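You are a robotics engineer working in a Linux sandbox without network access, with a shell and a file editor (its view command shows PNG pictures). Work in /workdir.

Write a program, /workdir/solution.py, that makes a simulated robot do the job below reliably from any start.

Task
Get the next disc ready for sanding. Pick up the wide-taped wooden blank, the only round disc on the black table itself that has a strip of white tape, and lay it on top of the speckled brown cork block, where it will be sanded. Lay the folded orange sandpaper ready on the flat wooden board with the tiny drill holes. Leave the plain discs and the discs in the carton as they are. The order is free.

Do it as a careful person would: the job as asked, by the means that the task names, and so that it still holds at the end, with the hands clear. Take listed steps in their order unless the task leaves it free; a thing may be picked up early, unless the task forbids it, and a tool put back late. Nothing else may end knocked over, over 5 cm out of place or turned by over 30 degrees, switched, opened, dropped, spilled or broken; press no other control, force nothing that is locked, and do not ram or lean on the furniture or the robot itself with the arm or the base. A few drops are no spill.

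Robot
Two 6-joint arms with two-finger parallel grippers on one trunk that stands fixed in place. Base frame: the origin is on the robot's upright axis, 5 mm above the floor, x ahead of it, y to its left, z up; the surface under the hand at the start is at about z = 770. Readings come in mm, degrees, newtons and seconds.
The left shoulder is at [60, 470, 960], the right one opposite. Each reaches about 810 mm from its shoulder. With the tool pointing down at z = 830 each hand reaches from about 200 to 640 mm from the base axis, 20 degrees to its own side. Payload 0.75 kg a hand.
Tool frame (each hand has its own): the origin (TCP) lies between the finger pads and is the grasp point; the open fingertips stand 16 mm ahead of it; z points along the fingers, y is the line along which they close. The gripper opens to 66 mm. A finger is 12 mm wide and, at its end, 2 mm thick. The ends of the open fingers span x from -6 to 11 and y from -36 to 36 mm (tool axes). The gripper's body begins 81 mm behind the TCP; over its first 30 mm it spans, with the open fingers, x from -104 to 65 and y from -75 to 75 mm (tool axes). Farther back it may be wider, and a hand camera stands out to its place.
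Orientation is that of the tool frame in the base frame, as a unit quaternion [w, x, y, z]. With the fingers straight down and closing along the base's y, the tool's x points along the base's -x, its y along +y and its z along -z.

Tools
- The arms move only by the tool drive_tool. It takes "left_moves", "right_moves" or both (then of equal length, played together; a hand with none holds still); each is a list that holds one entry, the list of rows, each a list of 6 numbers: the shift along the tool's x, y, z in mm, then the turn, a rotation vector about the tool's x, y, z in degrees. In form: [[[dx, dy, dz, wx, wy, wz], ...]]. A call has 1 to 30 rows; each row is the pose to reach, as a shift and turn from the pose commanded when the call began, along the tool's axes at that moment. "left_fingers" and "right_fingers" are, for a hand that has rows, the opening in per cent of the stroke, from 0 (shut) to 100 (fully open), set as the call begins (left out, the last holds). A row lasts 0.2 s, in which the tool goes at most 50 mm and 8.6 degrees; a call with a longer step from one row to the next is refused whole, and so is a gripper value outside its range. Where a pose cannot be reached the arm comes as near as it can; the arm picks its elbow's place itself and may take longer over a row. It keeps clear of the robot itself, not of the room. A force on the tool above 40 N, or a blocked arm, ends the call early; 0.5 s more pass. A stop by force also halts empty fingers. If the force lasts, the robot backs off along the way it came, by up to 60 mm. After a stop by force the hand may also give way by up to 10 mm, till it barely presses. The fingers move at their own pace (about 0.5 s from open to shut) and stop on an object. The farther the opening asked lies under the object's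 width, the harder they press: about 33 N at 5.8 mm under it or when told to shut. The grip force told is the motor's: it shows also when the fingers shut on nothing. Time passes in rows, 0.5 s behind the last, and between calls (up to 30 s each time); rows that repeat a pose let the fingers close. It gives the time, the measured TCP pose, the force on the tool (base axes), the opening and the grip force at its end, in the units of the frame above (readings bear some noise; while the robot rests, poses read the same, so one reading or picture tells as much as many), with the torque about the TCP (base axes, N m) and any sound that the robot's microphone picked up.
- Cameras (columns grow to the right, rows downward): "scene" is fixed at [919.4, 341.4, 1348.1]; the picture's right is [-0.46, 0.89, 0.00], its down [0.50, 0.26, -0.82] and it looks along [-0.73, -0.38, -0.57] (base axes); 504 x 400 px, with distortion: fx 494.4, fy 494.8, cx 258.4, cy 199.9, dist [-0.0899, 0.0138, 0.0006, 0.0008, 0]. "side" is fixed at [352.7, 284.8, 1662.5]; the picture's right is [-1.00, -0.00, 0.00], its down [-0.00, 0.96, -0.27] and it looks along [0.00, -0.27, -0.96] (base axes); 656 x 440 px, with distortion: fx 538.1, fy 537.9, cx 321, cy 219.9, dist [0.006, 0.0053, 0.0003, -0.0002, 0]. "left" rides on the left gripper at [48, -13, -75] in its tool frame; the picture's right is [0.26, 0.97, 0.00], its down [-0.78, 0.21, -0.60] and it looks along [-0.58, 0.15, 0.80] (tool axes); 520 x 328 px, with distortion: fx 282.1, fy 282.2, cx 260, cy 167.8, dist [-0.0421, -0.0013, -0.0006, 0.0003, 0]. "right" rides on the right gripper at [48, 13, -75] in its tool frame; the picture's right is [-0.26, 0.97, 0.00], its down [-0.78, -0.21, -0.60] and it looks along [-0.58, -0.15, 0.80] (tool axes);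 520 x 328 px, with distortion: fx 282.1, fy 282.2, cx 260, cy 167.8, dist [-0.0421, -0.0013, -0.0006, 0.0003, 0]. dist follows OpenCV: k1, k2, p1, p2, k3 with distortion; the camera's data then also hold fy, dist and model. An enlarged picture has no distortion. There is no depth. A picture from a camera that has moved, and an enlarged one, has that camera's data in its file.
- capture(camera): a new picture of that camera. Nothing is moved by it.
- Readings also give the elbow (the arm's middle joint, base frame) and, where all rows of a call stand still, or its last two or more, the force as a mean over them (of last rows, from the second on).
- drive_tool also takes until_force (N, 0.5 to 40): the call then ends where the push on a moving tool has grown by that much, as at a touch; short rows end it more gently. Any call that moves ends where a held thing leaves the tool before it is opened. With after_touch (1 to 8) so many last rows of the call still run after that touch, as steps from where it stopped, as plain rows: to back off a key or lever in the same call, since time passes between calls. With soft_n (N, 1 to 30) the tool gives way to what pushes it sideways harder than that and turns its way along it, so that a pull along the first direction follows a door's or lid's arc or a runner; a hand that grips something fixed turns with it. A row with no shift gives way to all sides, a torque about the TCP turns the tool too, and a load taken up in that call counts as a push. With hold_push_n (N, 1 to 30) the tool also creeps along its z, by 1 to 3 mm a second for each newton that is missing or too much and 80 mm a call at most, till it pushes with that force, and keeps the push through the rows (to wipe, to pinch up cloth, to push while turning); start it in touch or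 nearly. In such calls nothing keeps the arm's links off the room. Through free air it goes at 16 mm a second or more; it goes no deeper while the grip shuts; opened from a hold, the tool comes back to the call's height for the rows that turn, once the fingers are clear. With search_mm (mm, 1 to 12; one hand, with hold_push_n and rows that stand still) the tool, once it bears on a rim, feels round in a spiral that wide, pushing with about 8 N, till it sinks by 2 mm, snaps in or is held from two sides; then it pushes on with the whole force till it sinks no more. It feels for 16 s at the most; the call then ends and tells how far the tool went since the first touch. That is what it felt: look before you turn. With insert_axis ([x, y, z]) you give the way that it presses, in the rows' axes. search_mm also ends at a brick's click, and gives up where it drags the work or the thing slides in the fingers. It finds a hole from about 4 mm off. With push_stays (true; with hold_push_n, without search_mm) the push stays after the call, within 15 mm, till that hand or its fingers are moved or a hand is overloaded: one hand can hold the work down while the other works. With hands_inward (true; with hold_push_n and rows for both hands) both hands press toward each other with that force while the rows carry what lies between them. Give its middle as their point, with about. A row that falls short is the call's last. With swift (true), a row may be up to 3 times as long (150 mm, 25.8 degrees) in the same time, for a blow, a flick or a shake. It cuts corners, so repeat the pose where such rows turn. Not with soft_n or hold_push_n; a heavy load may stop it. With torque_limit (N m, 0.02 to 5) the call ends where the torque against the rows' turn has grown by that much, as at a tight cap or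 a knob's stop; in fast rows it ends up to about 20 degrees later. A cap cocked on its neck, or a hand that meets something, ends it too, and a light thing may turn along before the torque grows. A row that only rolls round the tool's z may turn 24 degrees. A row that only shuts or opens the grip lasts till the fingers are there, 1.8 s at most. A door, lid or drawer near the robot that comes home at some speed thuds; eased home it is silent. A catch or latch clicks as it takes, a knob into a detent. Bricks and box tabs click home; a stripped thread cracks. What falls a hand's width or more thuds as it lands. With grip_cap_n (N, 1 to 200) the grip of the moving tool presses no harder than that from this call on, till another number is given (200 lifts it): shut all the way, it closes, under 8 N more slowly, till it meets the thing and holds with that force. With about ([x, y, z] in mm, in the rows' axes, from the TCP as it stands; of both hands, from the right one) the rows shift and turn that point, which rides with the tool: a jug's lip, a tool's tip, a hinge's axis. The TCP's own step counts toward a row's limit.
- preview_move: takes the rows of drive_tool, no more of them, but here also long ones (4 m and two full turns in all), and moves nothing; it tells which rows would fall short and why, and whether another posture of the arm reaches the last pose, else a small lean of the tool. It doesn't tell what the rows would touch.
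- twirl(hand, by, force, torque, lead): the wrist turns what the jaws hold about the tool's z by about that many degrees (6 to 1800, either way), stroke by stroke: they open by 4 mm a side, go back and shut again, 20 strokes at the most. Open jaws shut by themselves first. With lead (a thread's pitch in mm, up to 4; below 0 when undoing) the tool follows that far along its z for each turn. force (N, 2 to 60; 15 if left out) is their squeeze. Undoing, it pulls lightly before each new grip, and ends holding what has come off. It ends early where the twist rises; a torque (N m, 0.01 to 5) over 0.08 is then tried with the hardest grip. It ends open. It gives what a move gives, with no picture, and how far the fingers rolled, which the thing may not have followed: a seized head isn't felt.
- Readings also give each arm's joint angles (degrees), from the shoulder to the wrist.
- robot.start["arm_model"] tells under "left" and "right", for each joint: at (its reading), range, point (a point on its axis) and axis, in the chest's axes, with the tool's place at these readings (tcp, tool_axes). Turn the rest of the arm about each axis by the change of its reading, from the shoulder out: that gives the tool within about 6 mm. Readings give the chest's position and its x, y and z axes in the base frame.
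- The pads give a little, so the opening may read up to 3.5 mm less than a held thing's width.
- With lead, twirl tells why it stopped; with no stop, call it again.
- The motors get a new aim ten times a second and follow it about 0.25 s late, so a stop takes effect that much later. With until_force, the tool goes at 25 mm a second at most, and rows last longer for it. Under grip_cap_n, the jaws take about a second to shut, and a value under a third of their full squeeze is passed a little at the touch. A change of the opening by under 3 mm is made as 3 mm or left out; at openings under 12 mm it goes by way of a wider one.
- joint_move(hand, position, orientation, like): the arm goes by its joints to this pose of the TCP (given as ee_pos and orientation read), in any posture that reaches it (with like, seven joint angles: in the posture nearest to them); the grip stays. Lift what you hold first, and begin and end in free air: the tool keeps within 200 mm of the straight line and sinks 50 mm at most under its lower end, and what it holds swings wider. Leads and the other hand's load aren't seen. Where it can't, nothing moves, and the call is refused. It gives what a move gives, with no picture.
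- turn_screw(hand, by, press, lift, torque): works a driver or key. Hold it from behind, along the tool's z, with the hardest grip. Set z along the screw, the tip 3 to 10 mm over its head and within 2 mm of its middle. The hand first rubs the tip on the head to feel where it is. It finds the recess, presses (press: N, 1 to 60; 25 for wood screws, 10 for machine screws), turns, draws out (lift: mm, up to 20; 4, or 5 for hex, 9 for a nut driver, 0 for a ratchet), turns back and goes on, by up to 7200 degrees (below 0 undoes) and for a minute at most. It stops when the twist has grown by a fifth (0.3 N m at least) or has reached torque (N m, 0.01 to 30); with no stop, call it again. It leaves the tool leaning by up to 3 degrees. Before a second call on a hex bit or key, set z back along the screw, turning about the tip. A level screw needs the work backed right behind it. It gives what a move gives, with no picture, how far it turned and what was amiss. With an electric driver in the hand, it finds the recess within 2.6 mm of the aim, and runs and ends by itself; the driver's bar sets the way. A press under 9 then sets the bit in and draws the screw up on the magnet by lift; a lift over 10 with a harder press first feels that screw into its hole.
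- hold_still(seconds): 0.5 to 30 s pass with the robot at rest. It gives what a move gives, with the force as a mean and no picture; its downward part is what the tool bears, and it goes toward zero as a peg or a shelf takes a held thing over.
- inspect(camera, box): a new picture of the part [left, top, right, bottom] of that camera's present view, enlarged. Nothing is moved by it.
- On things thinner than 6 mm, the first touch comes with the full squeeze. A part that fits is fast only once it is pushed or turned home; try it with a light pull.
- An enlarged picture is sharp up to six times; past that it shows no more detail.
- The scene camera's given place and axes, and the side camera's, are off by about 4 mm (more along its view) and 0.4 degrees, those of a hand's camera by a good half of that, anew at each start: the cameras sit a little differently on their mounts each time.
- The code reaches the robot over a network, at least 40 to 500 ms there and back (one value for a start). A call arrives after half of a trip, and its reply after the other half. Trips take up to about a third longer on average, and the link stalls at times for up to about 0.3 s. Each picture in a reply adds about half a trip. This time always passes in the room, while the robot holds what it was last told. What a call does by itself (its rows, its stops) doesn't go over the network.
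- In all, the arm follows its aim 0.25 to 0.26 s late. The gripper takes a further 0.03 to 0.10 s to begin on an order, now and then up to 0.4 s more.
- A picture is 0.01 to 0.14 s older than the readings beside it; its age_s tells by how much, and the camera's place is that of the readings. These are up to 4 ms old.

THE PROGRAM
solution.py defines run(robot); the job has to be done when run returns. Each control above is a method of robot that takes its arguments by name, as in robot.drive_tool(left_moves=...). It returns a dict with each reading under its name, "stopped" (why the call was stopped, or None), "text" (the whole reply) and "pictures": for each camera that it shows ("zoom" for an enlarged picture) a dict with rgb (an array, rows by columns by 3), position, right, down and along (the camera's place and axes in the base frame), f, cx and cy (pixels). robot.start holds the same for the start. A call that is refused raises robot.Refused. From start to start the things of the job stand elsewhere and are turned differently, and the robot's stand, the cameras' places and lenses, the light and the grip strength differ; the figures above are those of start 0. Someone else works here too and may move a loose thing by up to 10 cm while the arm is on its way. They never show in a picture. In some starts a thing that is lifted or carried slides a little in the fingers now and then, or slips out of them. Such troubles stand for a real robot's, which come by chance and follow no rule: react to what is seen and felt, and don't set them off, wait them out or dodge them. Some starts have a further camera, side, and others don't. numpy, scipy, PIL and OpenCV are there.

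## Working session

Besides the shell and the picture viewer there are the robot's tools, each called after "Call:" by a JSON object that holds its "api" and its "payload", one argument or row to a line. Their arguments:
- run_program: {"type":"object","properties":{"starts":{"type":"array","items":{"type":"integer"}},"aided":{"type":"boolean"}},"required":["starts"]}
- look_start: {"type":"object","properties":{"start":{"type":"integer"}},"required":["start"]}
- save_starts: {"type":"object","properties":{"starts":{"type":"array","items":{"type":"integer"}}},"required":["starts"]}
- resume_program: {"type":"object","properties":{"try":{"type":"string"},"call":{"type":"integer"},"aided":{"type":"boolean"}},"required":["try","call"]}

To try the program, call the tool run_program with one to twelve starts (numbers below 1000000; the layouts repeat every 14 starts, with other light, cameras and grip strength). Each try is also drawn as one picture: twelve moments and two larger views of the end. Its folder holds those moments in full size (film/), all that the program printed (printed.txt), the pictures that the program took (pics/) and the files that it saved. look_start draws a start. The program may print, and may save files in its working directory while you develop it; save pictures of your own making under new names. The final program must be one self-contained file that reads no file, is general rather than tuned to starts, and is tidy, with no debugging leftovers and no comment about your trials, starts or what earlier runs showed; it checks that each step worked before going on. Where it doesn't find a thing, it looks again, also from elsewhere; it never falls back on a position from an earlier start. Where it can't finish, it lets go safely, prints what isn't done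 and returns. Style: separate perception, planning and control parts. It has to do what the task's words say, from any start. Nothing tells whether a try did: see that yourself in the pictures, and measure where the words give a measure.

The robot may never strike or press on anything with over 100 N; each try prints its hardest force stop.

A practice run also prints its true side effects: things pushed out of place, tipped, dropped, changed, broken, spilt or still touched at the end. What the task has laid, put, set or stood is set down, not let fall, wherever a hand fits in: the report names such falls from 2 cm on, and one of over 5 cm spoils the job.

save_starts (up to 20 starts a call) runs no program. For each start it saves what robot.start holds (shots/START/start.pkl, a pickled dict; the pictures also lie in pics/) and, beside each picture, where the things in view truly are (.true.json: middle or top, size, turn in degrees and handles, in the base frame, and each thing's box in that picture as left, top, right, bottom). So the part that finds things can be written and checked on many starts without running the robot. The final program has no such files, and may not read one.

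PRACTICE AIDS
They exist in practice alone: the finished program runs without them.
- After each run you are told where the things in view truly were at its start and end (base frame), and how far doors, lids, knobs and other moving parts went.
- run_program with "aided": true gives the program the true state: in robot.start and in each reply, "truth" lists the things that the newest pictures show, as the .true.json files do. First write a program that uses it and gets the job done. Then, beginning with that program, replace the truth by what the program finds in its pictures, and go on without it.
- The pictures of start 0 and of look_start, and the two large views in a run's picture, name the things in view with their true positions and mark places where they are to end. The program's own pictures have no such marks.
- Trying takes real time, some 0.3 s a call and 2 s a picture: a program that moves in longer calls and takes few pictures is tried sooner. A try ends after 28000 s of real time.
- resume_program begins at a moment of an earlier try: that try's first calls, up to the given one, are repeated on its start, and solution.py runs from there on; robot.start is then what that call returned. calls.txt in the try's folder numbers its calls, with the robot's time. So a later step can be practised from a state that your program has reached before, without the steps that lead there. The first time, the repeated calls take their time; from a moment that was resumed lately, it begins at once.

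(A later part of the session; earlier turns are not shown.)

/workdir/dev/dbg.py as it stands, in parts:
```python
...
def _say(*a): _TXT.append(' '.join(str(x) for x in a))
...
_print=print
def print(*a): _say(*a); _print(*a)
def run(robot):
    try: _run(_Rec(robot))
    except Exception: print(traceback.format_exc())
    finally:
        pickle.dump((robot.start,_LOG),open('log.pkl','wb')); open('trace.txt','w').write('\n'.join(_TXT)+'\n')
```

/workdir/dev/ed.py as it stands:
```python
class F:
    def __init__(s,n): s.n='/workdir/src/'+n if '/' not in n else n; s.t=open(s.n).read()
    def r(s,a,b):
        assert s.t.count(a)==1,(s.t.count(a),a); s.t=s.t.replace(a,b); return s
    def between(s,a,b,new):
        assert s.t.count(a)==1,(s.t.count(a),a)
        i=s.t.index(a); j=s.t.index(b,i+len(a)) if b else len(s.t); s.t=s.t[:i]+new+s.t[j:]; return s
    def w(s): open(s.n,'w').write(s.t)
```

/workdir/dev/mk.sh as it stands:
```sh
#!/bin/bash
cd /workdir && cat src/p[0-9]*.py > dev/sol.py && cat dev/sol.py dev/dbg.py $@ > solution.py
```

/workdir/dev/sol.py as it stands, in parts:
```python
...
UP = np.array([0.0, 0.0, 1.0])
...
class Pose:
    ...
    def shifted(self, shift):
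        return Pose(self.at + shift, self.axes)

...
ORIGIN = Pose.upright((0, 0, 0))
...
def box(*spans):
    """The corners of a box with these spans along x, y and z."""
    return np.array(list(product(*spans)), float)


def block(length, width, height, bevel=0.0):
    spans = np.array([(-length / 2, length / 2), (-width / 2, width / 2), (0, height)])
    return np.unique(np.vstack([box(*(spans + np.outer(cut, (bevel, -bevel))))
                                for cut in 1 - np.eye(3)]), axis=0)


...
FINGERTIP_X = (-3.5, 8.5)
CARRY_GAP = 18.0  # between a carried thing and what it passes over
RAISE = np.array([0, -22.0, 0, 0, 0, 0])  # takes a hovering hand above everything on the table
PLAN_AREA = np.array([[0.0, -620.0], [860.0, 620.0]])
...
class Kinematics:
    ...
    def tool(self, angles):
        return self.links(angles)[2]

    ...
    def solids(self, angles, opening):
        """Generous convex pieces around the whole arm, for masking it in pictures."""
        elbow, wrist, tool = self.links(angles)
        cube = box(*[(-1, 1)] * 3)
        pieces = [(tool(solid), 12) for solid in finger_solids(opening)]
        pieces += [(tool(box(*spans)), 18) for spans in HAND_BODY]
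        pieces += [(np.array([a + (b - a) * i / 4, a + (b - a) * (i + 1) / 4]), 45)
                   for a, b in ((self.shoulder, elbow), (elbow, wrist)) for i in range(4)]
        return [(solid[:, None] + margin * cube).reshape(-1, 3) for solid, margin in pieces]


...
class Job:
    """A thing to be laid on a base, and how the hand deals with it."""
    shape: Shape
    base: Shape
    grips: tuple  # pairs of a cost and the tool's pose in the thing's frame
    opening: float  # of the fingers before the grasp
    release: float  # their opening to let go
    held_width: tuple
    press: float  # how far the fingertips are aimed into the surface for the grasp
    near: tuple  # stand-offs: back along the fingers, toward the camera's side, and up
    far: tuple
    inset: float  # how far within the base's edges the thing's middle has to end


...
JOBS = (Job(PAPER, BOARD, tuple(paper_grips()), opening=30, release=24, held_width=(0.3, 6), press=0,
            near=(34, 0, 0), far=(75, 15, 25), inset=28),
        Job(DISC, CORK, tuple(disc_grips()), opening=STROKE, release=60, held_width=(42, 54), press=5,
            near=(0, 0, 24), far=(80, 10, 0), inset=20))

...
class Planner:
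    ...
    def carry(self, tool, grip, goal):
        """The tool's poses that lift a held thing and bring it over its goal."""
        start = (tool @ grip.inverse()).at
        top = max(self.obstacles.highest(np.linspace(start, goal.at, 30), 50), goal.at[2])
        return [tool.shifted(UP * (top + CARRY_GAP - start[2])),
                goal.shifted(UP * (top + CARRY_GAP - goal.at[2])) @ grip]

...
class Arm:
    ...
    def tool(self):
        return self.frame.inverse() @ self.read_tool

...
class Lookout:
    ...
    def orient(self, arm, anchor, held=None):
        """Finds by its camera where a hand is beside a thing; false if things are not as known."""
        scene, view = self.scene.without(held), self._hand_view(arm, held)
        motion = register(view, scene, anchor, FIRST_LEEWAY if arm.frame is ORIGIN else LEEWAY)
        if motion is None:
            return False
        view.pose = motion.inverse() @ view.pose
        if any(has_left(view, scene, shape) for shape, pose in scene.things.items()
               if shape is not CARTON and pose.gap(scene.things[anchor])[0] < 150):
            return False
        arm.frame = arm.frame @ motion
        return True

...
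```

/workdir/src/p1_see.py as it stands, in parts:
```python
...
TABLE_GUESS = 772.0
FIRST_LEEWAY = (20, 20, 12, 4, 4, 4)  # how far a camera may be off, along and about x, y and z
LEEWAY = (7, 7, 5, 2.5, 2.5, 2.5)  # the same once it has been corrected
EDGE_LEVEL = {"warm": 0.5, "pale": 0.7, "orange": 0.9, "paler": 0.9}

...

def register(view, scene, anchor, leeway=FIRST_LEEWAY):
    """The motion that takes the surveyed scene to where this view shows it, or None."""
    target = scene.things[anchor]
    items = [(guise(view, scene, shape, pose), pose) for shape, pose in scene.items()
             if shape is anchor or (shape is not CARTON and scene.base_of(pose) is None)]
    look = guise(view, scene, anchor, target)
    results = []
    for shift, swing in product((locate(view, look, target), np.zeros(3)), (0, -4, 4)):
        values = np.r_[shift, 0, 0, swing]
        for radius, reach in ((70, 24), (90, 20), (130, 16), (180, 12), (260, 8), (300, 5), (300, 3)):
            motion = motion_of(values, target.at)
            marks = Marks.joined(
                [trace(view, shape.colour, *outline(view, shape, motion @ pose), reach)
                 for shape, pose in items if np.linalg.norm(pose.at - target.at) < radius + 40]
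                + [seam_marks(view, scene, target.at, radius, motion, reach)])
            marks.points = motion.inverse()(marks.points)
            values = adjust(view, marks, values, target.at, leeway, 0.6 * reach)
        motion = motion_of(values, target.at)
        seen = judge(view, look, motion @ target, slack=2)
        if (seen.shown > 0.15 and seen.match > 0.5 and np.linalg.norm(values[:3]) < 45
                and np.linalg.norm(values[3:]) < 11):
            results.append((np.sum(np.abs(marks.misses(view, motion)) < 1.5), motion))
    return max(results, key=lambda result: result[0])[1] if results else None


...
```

Call:
{"api": "run_program", "payload": {
  "starts": [0,1,3,6],
  "aided": true
}}

```text
start 0: the program ran to its end; ended at 32 s after 20 calls; force stops 0; side effects: sandpaper is still touched; picture: runs/009_start0/film.png
truly, at the start (base frame, mm): wide-taped wooden blank middle [384.0, 13.0, 771.0], turned -92.0 degrees; sanding block middle [403.0, 264.0, 785.0], turned -33.0 degrees; folded sandpaper middle [540.0, -79.0, 780.0], its own corners [[504.0, -59.0, 770.0], [506.0, -67.0, 801.0], [569.0, -56.0, 801.0], [567.0, -48.0, 770.0]], 53% lying open; scrap backing board top [406.0, -96.0, 788.0], turned 73.0 degrees; scrap backing board middle [406.0, -96.0, 779.0], turned 73.0 degrees; white tape strip middle [468.0, -251.0, 851.0], turned -24.0 degrees; narrow-taped wooden blank middle [471.0, -259.0, 847.0], turned -90.0 degrees; wooden key fob middle [435.0, -273.0, 835.0], turned -75.0 degrees; white tape strip middle [381.0, 15.0, 773.0], turned -88.0 degrees; wooden blank middle [477.0, -270.0, 841.0], turned -52.0 degrees; wooden blank middle [486.0, -264.0, 842.0], turned -19.0 degrees; wooden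 blank middle [517.0, -238.0, 845.0], turned 118.0 degrees; wooden blank middle [498.0, -251.0, 830.0], turned -33.0 degrees; shrink-wrapped fob pack middle [429.0, -273.0, 802.0], turned -90.0 degrees; wooden blank middle [498.0, -266.0, 841.0], turned 46.0 degrees; wooden blank middle [509.0, -258.0, 843.0], turned -15.0 degrees
truly, at the end (base frame, mm): wide-taped wooden blank middle [384.0, 13.0, 771.0], turned -92.0 degrees; sanding block middle [403.0, 264.0, 785.0], turned -33.0 degrees; folded sandpaper middle [398.0, -84.0, 819.0], its own corners [[356.0, -73.0, 822.0], [373.0, -87.0, 855.0], [428.0, -59.0, 837.0], [411.0, -45.0, 804.0]], 55% lying open; scrap backing board top [406.0, -96.0, 788.0], turned 73.0 degrees; scrap backing board middle [406.0, -96.0, 779.0], turned 73.0 degrees; white tape strip middle [381.0, 15.0, 773.0], turned -88.0 degrees; wooden blank middle [521.0, -24.0, 771.0], turned -75.0 degrees; white tape strip middle [468.0, -251.0, 851.0], turned -24.0 degrees; narrow-taped wooden blank middle [471.0, -259.0, 847.0], turned -90.0 degrees; wooden key fob middle [435.0, -273.0, 835.0], turned -75.0 degrees; shrink-wrapped fob pack middle [429.0, -273.0, 802.0], turned -90.0 degrees; wooden blank middle [498.0, -251.0, 830.0], turned -33.0 degrees; wooden blank middle [517.0, -238.0, 845.0], turned 118.0 degrees; open carton middle [506.0, -247.0, 837.0], turned -90.0 degrees; wooden blank middle [486.0, -264.0, 842.0], turned -19.0 degrees; wooden blank middle [477.0, -270.0, 841.0], turned -52.0 degrees
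truly, parts that move: drill trigger slides from 0 (shut) to 8 (open) mm: -0 at the start, -0 to -0 on the way, -0 at the end; black cash book cover turns from 0 (shut) to 175 (open) degrees: -0 at the start, -0 to -0 on the way, -0 at the end; drill direction switch slides from -3 (shut) to 3 (open) mm: 3 at the start, 3 to 3 on the way, 3 at the end; patterned exercise book cover turns from 0 (shut) to 175 (open) degrees: -0 at the start, -0 to -0 on the way, -0 at the end
Traceback (most recent call last):
  File "solution.py", line 1442, in run
    try: _run(_Rec(robot))
         ~~~~^^^^^^^^^^^^^
  File "solution.py", line 1396, in run
    elif not Transfer(plan, arms[plan.side], lookout).run():
             ~~~~~~~~~~~~~~~~~~~~~~~~~~~~~~~~~~~~~~~~~~~~^^
  File "solution.py", line 1359, in run
    worked = attempt(self._approach, self._grasp, lambda: self._lay(self._deliver()))
  File "solution.py", line 1370, in attempt
    step()
    ~~~~^^
  File "solution.py", line 1359, in <lambda>
    worked = attempt(self._approach, self._grasp, lambda: self._lay(self._deliver()))
                                                                    ~~~~~~~~~~~~~^^
  File "solution.py", line 1318, in _deliver
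    if not lookout.disturbed(job.base, job.shape) and lookout.orient(arm, job.base, job.shape):
           ~~~~~~~~~~~~~~~~~^^^^^^^^^^^^^^^^^^^^^
  File "solution.py", line 1423, in g
    t=time.process_time(); r=f(self,*a,**k); _say('#%d'%len(_LOG),name,after(self,r,*a,**k),'(%.1fs)'%(time.process_time()-t)); return r
                             ~^^^^^^^^^^^^^
  File "solution.py", line 1255, in disturbed
    view = self._scene_view(square(scene.things[anchor].at, 150), 1)
  File "solution.py", line 1186, in _scene_view
    view = self._enlarged("scene", area, split)
  File "solution.py", line 1183, in _enlarged
    return View(stitched(tiles), self.scene.table_z, self._screens())
                                                     ~~~~~~~~~~~~~^^
  File "solution.py", line 1168, in _screens
    return [solid for arm in self.arms.values() for solid in arm.screens()]
                                                             ~~~~~~~~~~~^^
  File "solution.py", line 1155, in screens
    solids.append(padded(tool(self.load), 15))
                  ^^^^^^
NameError: name 'padded' is not defined

start 1: the program ran to its end; ended at 40 s after 18 calls; force stops 0; side effects: sandpaper is still touched; picture: runs/009_start1/film.png
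truly, at the start (base frame, mm): wide-taped wooden blank middle [409.0, 27.0, 767.0], turned -96.0 degrees; sanding block middle [306.0, 34.0, 781.0], turned -25.0 degrees; folded sandpaper middle [559.0, -75.0, 776.0], its own corners [[524.0, -52.0, 766.0], [525.0, -61.0, 797.0], [589.0, -54.0, 797.0], [588.0, -45.0, 766.0]], 53% lying open; scrap backing board top [311.0, -84.0, 784.0], turned -9.0 degrees; white tape strip middle [475.0, -241.0, 847.0], turned -28.0 degrees; narrow-taped wooden blank middle [478.0, -249.0, 843.0], turned -93.0 degrees; wooden key fob middle [441.0, -261.0, 830.0], turned -79.0 degrees; wooden blank middle [483.0, -261.0, 837.0], turned -56.0 degrees; wooden blank middle [492.0, -256.0, 838.0], turned -23.0 degrees; wooden blank middle [505.0, -258.0, 837.0], turned 42.0 degrees; wooden blank middle [516.0, -251.0, 839.0], turned -19.0 degrees; wooden blank middle [479.0, -211.0, 820.0], turned 3.0 degrees; wooden blank middle [526.0, -231.0, 841.0], turned 114.0 degrees; wooden blank middle [506.0, -243.0, 826.0], turned -37.0 degrees; wooden blank middle [467.0, -210.0, 811.0], turned 90.0 degrees; wooden blank middle [515.0, -256.0, 830.0], turned 81.0 degrees
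truly, at the end (base frame, mm): wide-taped wooden blank middle [409.0, 27.0, 767.0], turned -96.0 degrees; sanding block middle [306.0, 34.0, 781.0], turned -25.0 degrees; folded sandpaper middle [302.0, -79.0, 807.0], its own corners [[283.0, -118.0, 809.0], [296.0, -104.0, 842.0], [281.0, -45.0, 823.0], [268.0, -59.0, 790.0]], 55% lying open; scrap backing board top [311.0, -84.0, 784.0], turned -9.0 degrees; scrap backing board middle [311.0, -84.0, 775.0], turned -9.0 degrees; white tape strip middle [406.0, 30.0, 769.0], turned -92.0 degrees; wooden blank middle [467.0, -210.0, 811.0], turned 90.0 degrees; wooden blank middle [479.0, -211.0, 820.0], turned 3.0 degrees; shrink-wrapped fob pack middle [435.0, -261.0, 798.0], turned -93.0 degrees; wooden key fob middle [441.0, -261.0, 830.0], turned -79.0 degrees; white tape strip middle [475.0, -241.0, 847.0], turned -28.0 degrees; wooden blank middle [487.0, -223.0, 809.0], turned -2.0 degrees; narrow-taped wooden blank middle [478.0, -249.0, 843.0], turned -93.0 degrees; wooden blank middle [508.0, -216.0, 805.0], turned 179.0 degrees; wooden blank middle [476.0, -263.0, 808.0], turned 115.0 degrees; wooden blank middle [483.0, -261.0, 837.0], turned -56.0 degrees
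truly, parts that move: black cash book cover turns from 0 (shut) to 175 (open) degrees: -0 at the start, -0 to -0 on the way, -0 at the end; drill trigger slides from 0 (shut) to 8 (open) mm: -0 at the start, -0 to -0 on the way, -0 at the end; patterned exercise book cover turns from 0 (shut) to 175 (open) degrees: -0 at the start, -0 to -0 on the way, -0 at the end
Traceback (most recent call last):
  File "solution.py", line 1442, in run
    try: _run(_Rec(robot))
         ~~~~^^^^^^^^^^^^^
  File "solution.py", line 1396, in run
    elif not Transfer(plan, arms[plan.side], lookout).run():
             ~~~~~~~~~~~~~~~~~~~~~~~~~~~~~~~~~~~~~~~~~~~~^^
  File "solution.py", line 1359, in run
    worked = attempt(self._approach, self._grasp, lambda: self._lay(self._deliver()))
  File "solution.py", line 1370, in attempt
    step()
    ~~~~^^
  File "solution.py", line 1359, in <lambda>
    worked = attempt(self._approach, self._grasp, lambda: self._lay(self._deliver()))
                                                                    ~~~~~~~~~~~~~^^
  File "solution.py", line 1318, in _deliver
    if not lookout.disturbed(job.base, job.shape) and lookout.orient(arm, job.base, job.shape):
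           ~~~~~~~~~~~~~~~~~^^^^^^^^^^^^^^^^^^^^^
  File "solution.py", line 1423, in g
    t=time.process_time(); r=f(self,*a,**k); _say('#%d'%len(_LOG),name,after(self,r,*a,**k),'(%.1fs)'%(time.process_time()-t)); return r
                             ~^^^^^^^^^^^^^
  File "solution.py", line 1255, in disturbed
    view = self._scene_view(square(scene.things[anchor].at, 150), 1)
  File "solution.py", line 1186, in _scene_view
    view = self._enlarged("scene", area, split)
  File "solution.py", line 1183, in _enlarged
    return View(stitched(tiles), self.scene.table_z, self._screens())
                                                     ~~~~~~~~~~~~~^^
  File "solution.py", line 1168, in _screens
    return [solid for arm in self.arms.values() for solid in arm.screens()]
                                                             ~~~~~~~~~~~^^
  File "solution.py", line 1155, in screens
    solids.append(padded(tool(self.load), 15))
                  ^^^^^^
NameError: name 'padded' is not defined

start 3: the program ran to its end; ended at 29 s after 18 calls; force stops 0; side effects: sandpaper is still touched; picture: runs/009_start3/film.png
truly, at the start (base frame, mm): wide-taped wooden blank middle [424.0, -6.0, 782.0], turned -86.0 degrees; sanding block middle [339.0, 106.0, 795.0], turned 118.0 degrees; folded sandpaper middle [589.0, -82.0, 790.0], its own corners [[551.0, -65.0, 781.0], [553.0, -73.0, 812.0], [615.0, -56.0, 812.0], [613.0, -48.0, 781.0]], 53% lying open; scrap backing board top [375.0, -125.0, 798.0], turned 85.0 degrees; scrap backing board middle [375.0, -125.0, 789.0], turned 85.0 degrees; white tape strip middle [534.0, -260.0, 861.0], turned -18.0 degrees; wooden key fob middle [504.0, -285.0, 845.0], turned -69.0 degrees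; narrow-taped wooden blank middle [538.0, -267.0, 858.0], turned -84.0 degrees; wooden blank middle [521.0, -231.0, 826.0], turned 100.0 degrees; wooden blank middle [533.0, -229.0, 835.0], turned 13.0 degrees; wooden blank middle [497.0, -236.0, 801.0], turned 87.0 degrees; shrink-wrapped fob pack middle [498.0, -286.0, 813.0], turned -84.0 degrees; wooden blank middle [545.0, -278.0, 852.0], turned -46.0 degrees; wooden blank middle [554.0, -271.0, 852.0], turned -13.0 degrees; white tape strip middle [421.0, -4.0, 784.0], turned -82.0 degrees; wooden blank middle [543.0, -240.0, 823.0], turned 8.0 degrees
truly, at the end (base frame, mm): wide-taped wooden blank middle [424.0, -6.0, 782.0], turned -86.0 degrees; sanding block middle [339.0, 106.0, 795.0], turned 118.0 degrees; folded sandpaper middle [371.0, -122.0, 816.0], its own corners [[341.0, -90.0, 811.0], [347.0, -107.0, 850.0], [408.0, -112.0, 833.0], [404.0, -99.0, 799.0]], 55% lying open; scrap backing board top [375.0, -125.0, 798.0], turned 85.0 degrees; scrap backing board middle [375.0, -125.0, 789.0], turned 85.0 degrees; white tape strip middle [421.0, -4.0, 784.0], turned -82.0 degrees; wooden blank middle [497.0, -236.0, 801.0], turned 87.0 degrees; wooden blank middle [521.0, -231.0, 826.0], turned 100.0 degrees; wooden blank middle [533.0, -229.0, 835.0], turned 13.0 degrees; shrink-wrapped fob pack middle [498.0, -286.0, 813.0], turned -84.0 degrees; wooden blank middle [543.0, -240.0, 823.0], turned 8.0 degrees; wooden key fob middle [504.0, -285.0, 845.0], turned -69.0 degrees; wooden blank middle [565.0, -31.0, 782.0], turned -69.0 degrees; white tape strip middle [534.0, -260.0, 861.0], turned -18.0 degrees; wooden blank middle [562.0, -229.0, 820.0], turned -172.0 degrees; narrow-taped wooden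 blank middle [538.0, -267.0, 858.0], turned -84.0 degrees
truly, parts that move: drill trigger slides from 0 (shut) to 8 (open) mm: -0 at the start, -0 to -0 on the way, -0 at the end; black cash book cover turns from 0 (shut) to 175 (open) degrees: -0 at the start, -0 to -0 on the way, -0 at the end; drill torque collar turns from 0 (shut) to 288 (open) degrees: 288 at the start, 288 to 288 on the way, 288 at the end; patterned exercise book cover turns from 0 (shut) to 175 (open) degrees: -0 at the start, -0 to -0 on the way, -0 at the end; chuck sleeve turns from 0 (shut) to 180 (open) degrees: 0 at the start, 0 to 0 on the way, 0 at the end; drill speed slider slides from 0 (shut) to 10 (open) mm: 0 at the start, 0 to 0 on the way, 0 at the end
Traceback (most recent call last):
  File "solution.py", line 1442, in run
    try: _run(_Rec(robot))
         ~~~~^^^^^^^^^^^^^
  File "solution.py", line 1396, in run
    elif not Transfer(plan, arms[plan.side], lookout).run():
             ~~~~~~~~~~~~~~~~~~~~~~~~~~~~~~~~~~~~~~~~~~~~^^
  File "solution.py", line 1359, in run
    worked = attempt(self._approach, self._grasp, lambda: self._lay(self._deliver()))
  File "solution.py", line 1370, in attempt
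    step()
    ~~~~^^
  File "solution.py", line 1359, in <lambda>
    worked = attempt(self._approach, self._grasp, lambda: self._lay(self._deliver()))
                                                                    ~~~~~~~~~~~~~^^
  File "solution.py", line 1318, in _deliver
    if not lookout.disturbed(job.base, job.shape) and lookout.orient(arm, job.base, job.shape):
           ~~~~~~~~~~~~~~~~~^^^^^^^^^^^^^^^^^^^^^
  File "solution.py", line 1423, in g
    t=time.process_time(); r=f(self,*a,**k); _say('#%d'%len(_LOG),name,after(self,r,*a,**k),'(%.1fs)'%(time.process_time()-t)); return r
                             ~^^^^^^^^^^^^^
  File "solution.py", line 1255, in disturbed
    view = self._scene_view(square(scene.things[anchor].at, 150), 1)
  File "solution.py", line 1186, in _scene_view
    view = self._enlarged("scene", area, split)
  File "solution.py", line 1183, in _enlarged
    return View(stitched(tiles), self.scene.table_z, self._screens())
                                                     ~~~~~~~~~~~~~^^
  File "solution.py", line 1168, in _screens
    return [solid for arm in self.arms.values() for solid in arm.screens()]
                                                             ~~~~~~~~~~~^^
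  File "solution.py", line 1155, in screens
    solids.append(padded(tool(self.load), 15))
                  ^^^^^^
NameError: name 'padded' is not defined

start 6: the program ran to its end; ended at 34 s after 20 calls; force stops 0; side effects: sandpaper is still touched; picture: runs/009_start6/film.png
truly, at the start (base frame, mm): wide-taped wooden blank middle [437.0, -64.0, 783.0], turned -85.0 degrees; sanding block middle [452.0, 195.0, 797.0], turned -29.0 degrees; folded sandpaper middle [604.0, -137.0, 792.0], its own corners [[565.0, -121.0, 782.0], [568.0, -129.0, 813.0], [629.0, -110.0, 813.0], [627.0, -102.0, 782.0]], 53% lying open; scrap backing board top [353.0, -110.0, 800.0], turned -76.0 degrees; scrap backing board middle [353.0, -110.0, 791.0], turned -76.0 degrees; white tape strip middle [552.0, -315.0, 863.0], turned -17.0 degrees; wooden blank middle [538.0, -287.0, 827.0], turned 101.0 degrees; wooden key fob middle [522.0, -342.0, 847.0], turned -68.0 degrees; wooden blank middle [550.0, -285.0, 836.0], turned 14.0 degrees; narrow-taped wooden blank middle [556.0, -323.0, 859.0], turned -83.0 degrees; white tape strip middle [434.0, -62.0, 785.0], turned -81.0 degrees; shrink-wrapped fob pack middle [516.0, -342.0, 814.0], turned -83.0 degrees; wooden blank middle [564.0, -334.0, 853.0], turned -45.0 degrees; wooden blank middle [572.0, -327.0, 854.0], turned -12.0 degrees; wooden blank middle [583.0, -312.0, 842.0], turned -26.0 degrees; wooden blank middle [600.0, -296.0, 857.0], turned 125.0 degrees
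truly, at the end (base frame, mm): wide-taped wooden blank middle [437.0, -64.0, 783.0], turned -85.0 degrees; sanding block middle [452.0, 195.0, 797.0], turned -29.0 degrees; folded sandpaper middle [354.0, -88.0, 822.0], its own corners [[324.0, -57.0, 823.0], [331.0, -75.0, 857.0], [393.0, -81.0, 839.0], [385.0, -63.0, 805.0]], 55% lying open; scrap backing board top [353.0, -110.0, 800.0], turned -76.0 degrees; scrap backing board middle [353.0, -110.0, 791.0], turned -76.0 degrees; white tape strip middle [434.0, -62.0, 785.0], turned -81.0 degrees; wooden blank middle [578.0, -84.0, 783.0], turned -68.0 degrees; drill battery middle [300.0, 407.0, 818.0], turned -85.0 degrees; wooden blank middle [515.0, -293.0, 802.0], turned 88.0 degrees; sanded wooden disc middle [564.0, 84.0, 787.0], turned -85.0 degrees; wooden blank middle [538.0, -287.0, 827.0], turned 101.0 degrees; sanded wooden disc middle [557.0, 101.0, 783.0], turned -85.0 degrees; sanded wooden disc middle [586.0, 63.0, 788.0], turned -86.0 degrees; wooden blank middle [550.0, -285.0, 836.0], turned 14.0 degrees; sanded wooden disc middle [563.0, 115.0, 790.0], turned -85.0 degrees; black cash book cover middle [367.0, 439.0, 789.0], turned to -0.0 degrees (shut 0.0, open 175.0)
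truly, parts that move: black cash book cover turns from 0 (shut) to 175 (open) degrees: -0 at the start, -0 to -0 on the way, -0 at the end; drill trigger slides from 0 (shut) to 8 (open) mm: -0 at the start, -0 to -0 on the way, -0 at the end; drill torque collar turns from 0 (shut) to 288 (open) degrees: 288 at the start, 288 to 288 on the way, 288 at the end; chuck sleeve turns from 0 (shut) to 180 (open) degrees: 0 at the start, 0 to 0 on the way, 0 at the end; patterned exercise book cover turns from 0 (shut) to 175 (open) degrees: -0 at the start, -0 to -0 on the way, -0 at the end; drill direction switch slides from -3 (shut) to 3 (open) mm: 3 at the start, 3 to 3 on the way, 3 at the end; drill speed slider slides from 0 (shut) to 10 (open) mm: 0 at the start, 0 to 0 on the way, 0 at the end
Traceback (most recent call last):
  File "solution.py", line 1442, in run
    try: _run(_Rec(robot))
         ~~~~^^^^^^^^^^^^^
  File "solution.py", line 1396, in run
    elif not Transfer(plan, arms[plan.side], lookout).run():
             ~~~~~~~~~~~~~~~~~~~~~~~~~~~~~~~~~~~~~~~~~~~~^^
  File "solution.py", line 1359, in run
    worked = attempt(self._approach, self._grasp, lambda: self._lay(self._deliver()))
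  File "solution.py", line 1370, in attempt
    step()
    ~~~~^^
  File "solution.py", line 1359, in <lambda>
    worked = attempt(self._approach, self._grasp, lambda: self._lay(self._deliver()))
                                                                    ~~~~~~~~~~~~~^^
  File "solution.py", line 1318, in _deliver
    if not lookout.disturbed(job.base, job.shape) and lookout.orient(arm, job.base, job.shape):
           ~~~~~~~~~~~~~~~~~^^^^^^^^^^^^^^^^^^^^^
  File "solution.py", line 1423, in g
    t=time.process_time(); r=f(self,*a,**k); _say('#%d'%len(_LOG),name,after(self,r,*a,**k),'(%.1fs)'%(time.process_time()-t)); return r
                             ~^^^^^^^^^^^^^
  File "solution.py", line 1255, in disturbed
    view = self._scene_view(square(scene.things[anchor].at, 150), 1)
  File "solution.py", line 1186, in _scene_view
    view = self._enlarged("scene", area, split)
  File "solution.py", line 1183, in _enlarged
    return View(stitched(tiles), self.scene.table_z, self._screens())
                                                     ~~~~~~~~~~~~~^^
  File "solution.py", line 1168, in _screens
    return [solid for arm in self.arms.values() for solid in arm.screens()]
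                                                             ~~~~~~~~~~~^^
  File "solution.py", line 1155, in screens
    solids.append(padded(tool(self.load), 15))
                  ^^^^^^
NameError: name 'padded' is not defined
```

```bash
cd /workdir/src && PYTHONPATH=/workdir/dev python3 - <<'E'
from ed import F
F('p0_head.py').r('def block(','''def padded(solid, margin):
    return (solid[:, None] + box(*[(-margin, margin)] * 3)).reshape(-1, 3)


def block(''').w()
f=F('p2_plan.py')
f.r('''        cube = box(*[(-1, 1)] * 3)
''','').r('[(solid[:, None] + margin * cube).reshape(-1, 3) for','[padded(solid, margin) for')
f.r('CARRY_GAP = 18.0  # between a carried thing and what it passes over\n','')
f.r('''        return [tool.shifted(UP * (top + CARRY_GAP - start[2])),
                goal.shifted(UP * (top + CARRY_GAP - goal.at[2])) @ grip]''','''        return [tool.shifted(UP * (top + self.job.lift - start[2])),
                goal.shifted(UP * (top + self.job.lift - goal.at[2])) @ grip]''')
f.r('''    inset: float''','''    lift: float  # above whatever the thing is carried over
    inset: float''').r('inset=28','lift=30, inset=28').r('inset=20','lift=17, inset=20').w()
F('p1_see.py').between('FIRST_LEEWAY = (','EDGE_LEVEL','LEEWAY = (15, 15, 9, 3.5, 3.5, 3.5)  # how far a camera may be off, along and about x, y and z\n').r(', leeway=FIRST_LEEWAY','').r('target.at, leeway,','target.at, LEEWAY,').w()
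F('p3_ctrl.py').r(', FIRST_LEEWAY if arm.frame is ORIGIN else LEEWAY','').w()
F('/workdir/dev/dbg.py').r('except Exception: print(traceback.format_exc())','except Exception as e: _say(traceback.format_exc()); _print("CRASH",repr(e))').w()
E
cat > /workdir/dev/lint.py <<'E'
import sys,dis,builtins,ast,types
src=open(sys.argv[1]).read(); code=compile(src,'s','exec'); m=types.ModuleType('s'); sys.modules['s']=m; g=m.__dict__; exec(code,g)
used=set();attrs=set()
def walk(c):
    for i in dis.get_instructions(c):
        if i.opname in('LOAD_GLOBAL','LOAD_NAME'):
            used.add(i.argval)
            if i.opname=='LOAD_GLOBAL' and i.argval not in g and not hasattr(builtins,i.argval): print('UNDEFINED',i.argval,'in',c.co_name)
        if i.opname in('LOAD_ATTR','LOAD_METHOD'): attrs.add(i.argval)
    for k in c.co_consts:
        if isinstance(k,types.CodeType): walk(k)
walk(code)
if len(sys.argv)>2:
    print('unused',[n for n in g if n not in used and not n.startswith('__')])
    T=ast.parse(src)
    print('unused methods',[f.name for c in T.body if isinstance(c,ast.ClassDef) for f in c.body if isinstance(f,ast.FunctionDef) and f.name not in attrs and not f.name.startswith('__')])
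    for f in ast.walk(T):
        if isinstance(f,ast.FunctionDef):
            st={n.id for n in ast.walk(f) if isinstance(n,ast.Name) and isinstance(n.ctx,ast.Store)}|{a.arg for a in f.args.args}; ld={n.id for n in ast.walk(f) if isinstance(n,ast.Name) and isinstance(n.ctx,ast.Load)}
            if st-ld-{'_','self'}: print('unused local',f.name,st-ld-{'_','self'})
    print('long',[i+1 for i,l in enumerate(src.split('\n')) if len(l)>100])
E
echo 'python3 dev/lint.py dev/sol.py' >> /workdir/dev/mk.sh; /workdir/dev/mk.sh
```

```text
(no output)
```

Call:
{"api": "run_program", "payload": {
  "starts": [6],
  "aided": true
}}

```text
start 6: the program ran to its end; ended at 180 s after 111 calls; force stops 0; side effects: none; picture: runs/010_start6/film.png
truly, at the start (base frame, mm): wide-taped wooden blank middle [437.0, -64.0, 783.0], turned -85.0 degrees; sanding block middle [452.0, 195.0, 797.0], turned -29.0 degrees; folded sandpaper middle [604.0, -137.0, 792.0], its own corners [[565.0, -121.0, 782.0], [568.0, -129.0, 813.0], [629.0, -110.0, 813.0], [627.0, -102.0, 782.0]], 53% lying open; scrap backing board top [353.0, -110.0, 800.0], turned -76.0 degrees; scrap backing board middle [353.0, -110.0, 791.0], turned -76.0 degrees; white tape strip middle [552.0, -315.0, 863.0], turned -17.0 degrees; wooden blank middle [538.0, -287.0, 827.0], turned 101.0 degrees; wooden key fob middle [522.0, -342.0, 847.0], turned -68.0 degrees; wooden blank middle [550.0, -285.0, 836.0], turned 14.0 degrees; narrow-taped wooden blank middle [556.0, -323.0, 859.0], turned -83.0 degrees; white tape strip middle [434.0, -62.0, 785.0], turned -81.0 degrees; shrink-wrapped fob pack middle [516.0, -342.0, 814.0], turned -83.0 degrees; wooden blank middle [564.0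, -334.0, 853.0], turned -45.0 degrees; wooden blank middle [572.0, -327.0, 854.0], turned -12.0 degrees; wooden blank middle [583.0, -312.0, 842.0], turned -26.0 degrees; wooden blank middle [600.0, -296.0, 857.0], turned 125.0 degrees
truly, at the end (base frame, mm): wide-taped wooden blank middle [454.0, 195.0, 813.0], turned -83.0 degrees; sanding block middle [449.0, 195.0, 797.0], turned -29.0 degrees; folded sandpaper middle [353.0, -111.0, 810.0], its own corners [[332.0, -146.0, 800.0], [340.0, -145.0, 831.0], [331.0, -82.0, 831.0], [322.0, -83.0, 800.0]], 52% lying open; scrap backing board top [353.0, -110.0, 800.0], turned -76.0 degrees; drill battery middle [300.0, 407.0, 818.0], turned -85.0 degrees; black cash book cover middle [367.0, 439.0, 789.0], turned to -0.0 degrees (shut 0.0, open 175.0); black cash book middle [367.0, 437.0, 786.0], turned -85.0 degrees; cordless drill middle [396.0, 384.0, 821.0], turned -85.0 degrees; drill torque collar middle [471.0, 436.0, 819.0], turned to 288.0 degrees (shut 0.0, open 288.0); chuck sleeve middle [474.0, 467.0, 819.0], turned to 0.0 degrees (shut 0.0, open 180.0); patterned exercise book cover middle [443.0, 441.0, 793.0], turned to -0.0 degrees (shut 0.0, open 175.0); patterned exercise book middle [443.0, 440.0, 791.0], turned -82.0 degrees; stapled order booklet middle [452.0, 413.0, 783.0], turned -79.0 degrees; wooden key fob middle [522.0, -342.0, 847.0], turned -68.0 degrees; paper receipt middle [521.0, 453.0, 794.0], its own corners [[495.0, 493.0, 794.0], [502.0, 408.0, 793.0], [548.0, 412.0, 793.0], [541.0, 497.0, 794.0]], 100% lying open; shrink-wrapped fob pack middle [516.0, -342.0, 814.0], turned -83.0 degrees
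truly, parts that move: black cash book cover turns from 0 (shut) to 175 (open) degrees: -0 at the start, -0 to -0 on the way, -0 at the end; drill trigger slides from 0 (shut) to 8 (open) mm: -0 at the start, -0 to -0 on the way, -0 at the end; drill torque collar turns from 0 (shut) to 288 (open) degrees: 288 at the start, 288 to 288 on the way, 288 at the end; chuck sleeve turns from 0 (shut) to 180 (open) degrees: 0 at the start, 0 to 0 on the way, 0 at the end; patterned exercise book cover turns from 0 (shut) to 175 (open) degrees: -0 at the start, -0 to -0 on the way, -0 at the end; drill direction switch slides from -3 (shut) to 3 (open) mm: 3 at the start, 3 to 3 on the way, 3 at the end; drill speed slider slides from 0 (shut) to 10 (open) mm: 0 at the start, 0 to 0 on the way, 0 at the end
Setback: the drilled board is not where the hand can find it.
Done: the taped disc lies on the cork block and the sandpaper on the drilled board.
```

```bash
cd /workdir && cat $(ls -d runs/*_start6 | tail -1)/trace.txt | cut -c1-300 | sed 's/ (0.0s)//'
```

```text
#6 survey z 776.4 shift [-4.8  3.4 -6.6] drill [ 337.7 -112.5  776.4] 104; cork  [438.2 190.9 776.4] 151; sandp [ 589.2 -138.4  776.4] 16; taped [422.3 -66.4 776.4] 0; carto [ 576.6 -309.2  776.4] 7; plain [566.1 -92.9 776.4] -0; clutter 1594 seams 6 (4.9s)
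#6 plan sandpaper right cost 4.3 az -30 dip 40 q [ 52.  36.  87. -62.  52.  40.] goal [ 337.7 -112.5  794.9] -16 (1.2s)
#9 orient sandpaper True tool-read [-19.8  12.4  -6.3] rot [-1.3 -1.3  4.5] (0.3s)
#10 disturbed False
#11 move right to [ 539.4 -126.8  833.2] err [-1.2 -0.3 -3. ] rot [0.1 0.1 0. ] F [-12.6 -14.2   4.3] w 66.0 t 18.8
#12 orient sandpaper True tool-read [-20.4  11.   -4. ] rot [-1.3 -1.   4.6] (0.3s)
#13 move right to [ 539.4 -126.8  833.2] err [-0.  -0.5 -1.6] rot [-0.3  0.4  0.2] F [-14.5 -15.9   3.3] w 66.0 t 20.8
#14 orient sandpaper True tool-read [-20.3  10.8  -3.7] rot [-1.3 -1.   4.6] (0.2s)
#15 set_fingers 30 -> 29.9 0.1 at [ 540.1 -127.8  832.2]
#16 move right to [ 564.7 -132.9  811.3] err [-0.1 -0.8 -0.5] rot [-0.3  0.3 -0.2] F [-14.7 -13.    6.3] w 29.9 t 25.1
#17 set_fingers 0 -> 1.3 32.9 at [ 564.9 -133.2  810.9]
#18 move right to [ 564.9 -133.2  859.9] err [-0.4  0.5 -2.9] rot [-0.2  0.2 -0. ] F [-1.9 -2.1 -8.2] w 1.3 t 29.3
#19 move right to [320.1 -94.6 859.8] err [-1.5 -0.6 -0.8] rot [-0.3  0.4 -0.2] F [ -6.8 -20.8   2.3] w 1.3 t 33.8
#20 disturbed False
#21 orient drilled board False tool-read [-24.1  -6.1  -8.5] rot [-1.3 -1.   4.6] (0.2s)
#22 move right to [318.6 -95.3 860. ] err [-0.5 -0.1 -1.3] rot [ 0.   0.1 -0.3] F [ 3.3 10.2 -1.3] w 1.3 t 35.9
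#23 move right to [ 564.7 -132.9  859.8] err [-1.4 -0.5 -2.5] rot [-0.4  0.1  0.5] F [-15.4 -13.4   3.5] w 1.3 t 40.4
#27 survey z 776.4 shift [-4.8  3.4 -6.6] drill [ 337.7 -112.5  776.4] 104; cork  [438.2 190.9 776.4] 151; sandp [ 589.2 -138.4  776.4] 16; taped [422.3 -66.4 776.4] 0; carto [ 576.6 -309.2  776.4] 7; plain [566.1 -92.9 776.4] -0; clutter 1594 seams 6 (0.1s)
#28 move right to [ 563.3 -133.4  860. ] err [0.6 0.  0.8] rot [ 0.1 -0.1 -0. ] F [15.1 12.8 -8.4] w 1.3 t 42.9
#29 move right to [320.1 -94.6 859.8] err [-0.1 -0.7  0.7] rot [-0.3  0.2 -0. ] F [ -7.6 -21.8   1.7] w 1.3 t 47.4
#30 disturbed False
#31 orient drilled board False tool-read [-24.1  -5.9  -8.4] rot [-1.3 -1.   4.6] (0.2s)
#32 move right to [320.  -95.3 860. ] err [-0.4  0.  -0.9] rot [-0.2  0.1 -0.2] F [ 1.6  5.3 -2.2] w 1.3 t 49.6
#33 move right to [ 564.7 -132.9  859.8] err [-1.6  0.7  0.3] rot [ 0.1  0.2 -0.3] F [-15.4 -13.9   3.5] w 1.3 t 54.1
#37 survey z 776.4 shift [-4.8  3.4 -6.6] drill [ 337.7 -112.5  776.4] 104; cork  [438.2 190.9 776.4] 151; sandp [ 589.2 -138.4  776.4] 16; taped [422.3 -66.4 776.4] 0; carto [ 576.6 -309.2  776.4] 7; plain [566.1 -92.9 776.4] -0; clutter 1594 seams 6 (0.2s)
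#38 move right to [ 563.2 -132.2  859.8] err [-0.3  0.3  0.3] rot [-0.1 -0.1  0.3] F [-1.6 -2.  -0.9] w 1.3 t 56.7
#39 move right to [320.1 -94.6 859.8] err [1.8 2.  0.9] rot [-0.2 -0.1 -0.2] F [ -7.4 -21.2   1.8] w 1.3 t 61.2
#40 disturbed False
#41 orient drilled board False tool-read [-24.3  -5.8  -8.5] rot [-1.3 -1.   4.6] (0.3s)
#42 move right to [321.9 -92.7 859.9] err [-0.5 -0.   0.6] rot [ 0.1  0.3 -0.4] F [ -5.9 -12.5  -2.8] w 1.3 t 63.4
#43 move right to [ 564.7 -132.9  859.8] err [-0.2 -1.7 -1.1] rot [ 0.   0.1 -0.1] F [-16.  -13.    2.9] w 1.3 t 67.9
#47 survey z 776.4 shift [-4.8  3.4 -6.6] drill [ 337.7 -112.5  776.4] 104; cork  [438.2 190.9 776.4] 151; sandp [ 589.2 -138.4  776.4] 16; taped [422.3 -66.4 776.4] 0; carto [ 576.6 -309.2  776.4] 7; plain [566.1 -92.9 776.4] -0; clutter 1594 seams 6 (0.2s)
#48 move right to [ 564.6 -134.5  859.8] err [-0.1  1.   1.2] rot [-0.3 -0.  -0.2] F [ 5.   1.8 -7.5] w 1.3 t 70.5
#49 move right to [320.1 -94.6 859.8] err [-0.1  1.5  1.5] rot [-0.2 -0.   0.1] F [ -7.5 -22.1   1.5] w 1.3 t 74.9
Setback: the drilled board is not where the hand can find it.
#50 move right to [320.  -93.1 859.9] err [-0.3 -0.4 -1.6] rot [0.3 0.2 0.1] F [ -5.6 -15.5   3. ] w 1.3 t 76.5
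#51 move right to [ 564.7 -132.9  859.8] err [ 0.8 -0.1 -2.4] rot [-0.3  0.2 -0. ] F [-15.7 -13.3   3.8] w 1.3 t 80.9
#52 move right to [ 564.7 -132.9  821.3] err [-0.2  1.5 -0.9] rot [-0.3  0.2  0.7] F [-0.7 -1.3  5.4] w 1.3 t 83.6
#53 move right to [ 564.7 -132.9  810.3] err [0.7 1.8 2.7] rot [-0.1 -0.3  0.6] F [3.6 3.5 5.4] w 1.3 t 85.5
#54 set_fingers 24 -> 24.2 0.0 at [ 566.  -130.9  812.5]
#55 move right to [ 540.5 -125.   834.2] err [0.3 1.5 0.2] rot [ 0.  -0.1  0. ] F [15.1 15.3 -8.8] w 24.2 t 89.2
#57 set_fingers 66.0 -> 66.0 0.0 at [ 538.3 -118.3 1065.8]
#62 survey z 776.4 shift [-4.8  3.4 -6.6] carto [ 576.6 -309.2  776.4] 7; drill [ 337.8 -112.4  776.4] 104; cork  [437.9 191.  776.4] 151; sandp [ 590.2 -133.9  776.4] 19; taped [422.3 -66.4 776.4] 0; plain [563.8 -88.7 776.4] -0; clutter 1595 seams 6 (2.1s)
#62 plan sandpaper right cost 5.4 az -30 dip 35 q [ 54.  38.  84. 112. -53.  42.] goal [ 337.8 -112.4  794.9] 94 (1.9s)
#65 orient sandpaper True tool-read [-25.   -3.5  -1.7] rot [-3.6 -2.3  0.9] (0.4s)
#66 disturbed False
#67 move right to [ 535.3 -128.3  828.2] err [-0.7  0.7 -0.7] rot [ 0.1 -0.  -0. ] F [-13.  -13.5   4.9] w 66.0 t 110.5
#68 orient sandpaper True tool-read [-24.5  -2.9  -1.9] rot [-3.9 -2.   1. ] (0.3s)
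#69 move right to [ 535.3 -128.3  828.2] err [0.7 0.4 2. ] rot [0.1 0.  0.3] F [14.  16.6 -7.9] w 66.0 t 112.4
#70 orient sandpaper True tool-read [-24.5  -2.6  -1.5] rot [-4.  -2.   0.9] (0.3s)
#71 set_fingers 30 -> 29.9 0.1 at [ 536.5 -128.3  830.7]
#72 move right to [ 562.7 -133.6  808.7] err [-0.3 -1.2  0.7] rot [-0.3  0.1 -0.6] F [-14.2 -12.4   6.9] w 29.9 t 116.8
#73 set_fingers 0 -> 1.1 33.2 at [ 562.2 -134.5  809.3]
#74 move right to [ 562.2 -134.5  857.2] err [-0.7 -0.6  1.1] rot [ 0.1 -0.2 -0. ] F [ 6.3  5.9 -9.1] w 1.1 t 120.8
#75 move right to [ 330.3 -138.9  857.2] err [ 1.2 -0.4  1.1] rot [-0.1  0.1  0.1] F [ 9.5  9.6 -9.6] w 1.1 t 125.1
#76 disturbed False
#77 orient drilled board True tool-read [-35.6  11.4  -2.4] rot [-0.9 -3.2  3. ] (0.2s)
#78 move right to [ 330.3 -138.9  837.2] err [-0.6  1.   1.8] rot [-0.1  0.5 -0.4] F [-5.7 -4.   5.3] w 1.1 t 128.2
#79 move right to [ 330.3 -138.9  826.2] err [-0.1  0.3 -0.4] rot [ 0.1  0.2 -0.5] F [-5.7 -6.   8. ] w 1.1 t 130.3
#80 set_fingers 24 -> 24.2 0.0 at [ 330.7 -138.4  826. ]
#81 move right to [ 318.5 -163.5  845.4] err [ 0.8  3.4 -0.1] rot [-0.1  0.2 -0.5] F [  7.7   7.1 -12.1] w 24.2 t 134.0
#83 set_fingers 66.0 -> 65.6 0.1 at [ 319.1 -151.3 1010.1]
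#88 survey z 776.4 shift [-4.8  3.4 -6.6] carto [ 576.6 -309.2  776.4] 7; drill [ 337.8 -112.4  776.4] 104; cork  [437.8 191.  776.4] 151; sandp [ 337.4 -113.5  794.9] 99; taped [422.3 -66.4 776.4] 0; plain [563.7 -88.5 776.4] -0; clutter 1606 seams 6 (1.8s)
#88 plan taped disc left cost 7.8 az -90 dip 58 q [ 47.  44.  66.  28.  49. 122.] goal [437.8 191.  805.9] 1 (0.8s)
#91 orient taped disc True tool-read [-11.9   6.1   0.1] rot [-0.3  3.2  0.1] (0.2s)
#92 disturbed False
#93 move left to [422.3 -59.4 815.8] err [-0.2 -0.1 -2.4] rot [-0.1 -0.1 -0.2] F [-16.1  19.6   3.5] w 66.0 t 153.4
#94 orient taped disc True tool-read [-12.1   6.4  -1.1] rot [-0.1  2.4 -0.1] (0.2s)
#95 move left to [422.3 -59.4 786.8] err [ 2.2 -0.6  6.1] rot [0.4 0.1 0.2] F [-5.2  8.4  9.7] w 65.8 t 156.3
#96 set_fingers 0 -> 48.4 33.0 at [426.8 -59.8 792.4]
#97 move left to [426.8 -59.8 838.2] err [ 1.9 -2.  -0.8] rot [ 0.2 -0.   0. ] F [ 5.2 -5.4 -8.1] w 48.4 t 160.7
#98 move left to [437.7 198.  838.3] err [ 3.2 -0.8  2.2] rot [0.6 0.  0. ] F [12.8 -7.2 -7.6] w 48.4 t 165.3
#99 disturbed False
#100 orient cork block True tool-read [-12.1  -0.1   0.4] rot [-2.   2.8  0.6] (0.2s)
#101 move left to [437.7 198.  831.3] err [-0.   0.2  0.3] rot [ 0.2  0.1 -0.2] F [-4.5  2.   4.3] w 48.4 t 167.9
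#102 move left to [437.7 198.  818.8] err [ 1.3 -1.3  3.7] rot [ 0.3  0.5 -0.2] F [-8.8  5.  10.9] w 48.4 t 169.7
#103 set_fingers 60 -> 60.5 0.7 at [439.6 196.8 822.3]
#104 move left to [439.6 196.8 846.3] err [ 1.5 -0.8  1. ] rot [0.2 0.  0.4] F [ 1.2 -1.6 -9.2] w 60.3 t 173.2
#106 set_fingers 66.0 -> 66.0 0.0 at [ 457.7  199.7 1033.5]
#111 survey z 776.4 shift [-4.8  3.4 -6.6] carto [ 576.6 -309.2  776.4] 7; drill [ 337.8 -112.4  776.4] 104; cork  [435.  190.7 776.4] 151; sandp [ 337.4 -113.5  794.9] 99; taped [439.2 192.7 805.9] 0; plain [563.7 -88.5 776.4] -0; clutter 1612 seams 6 (1.9s)
Done: the taped disc lies on the cork block and the sandpaper on the drilled board.
```

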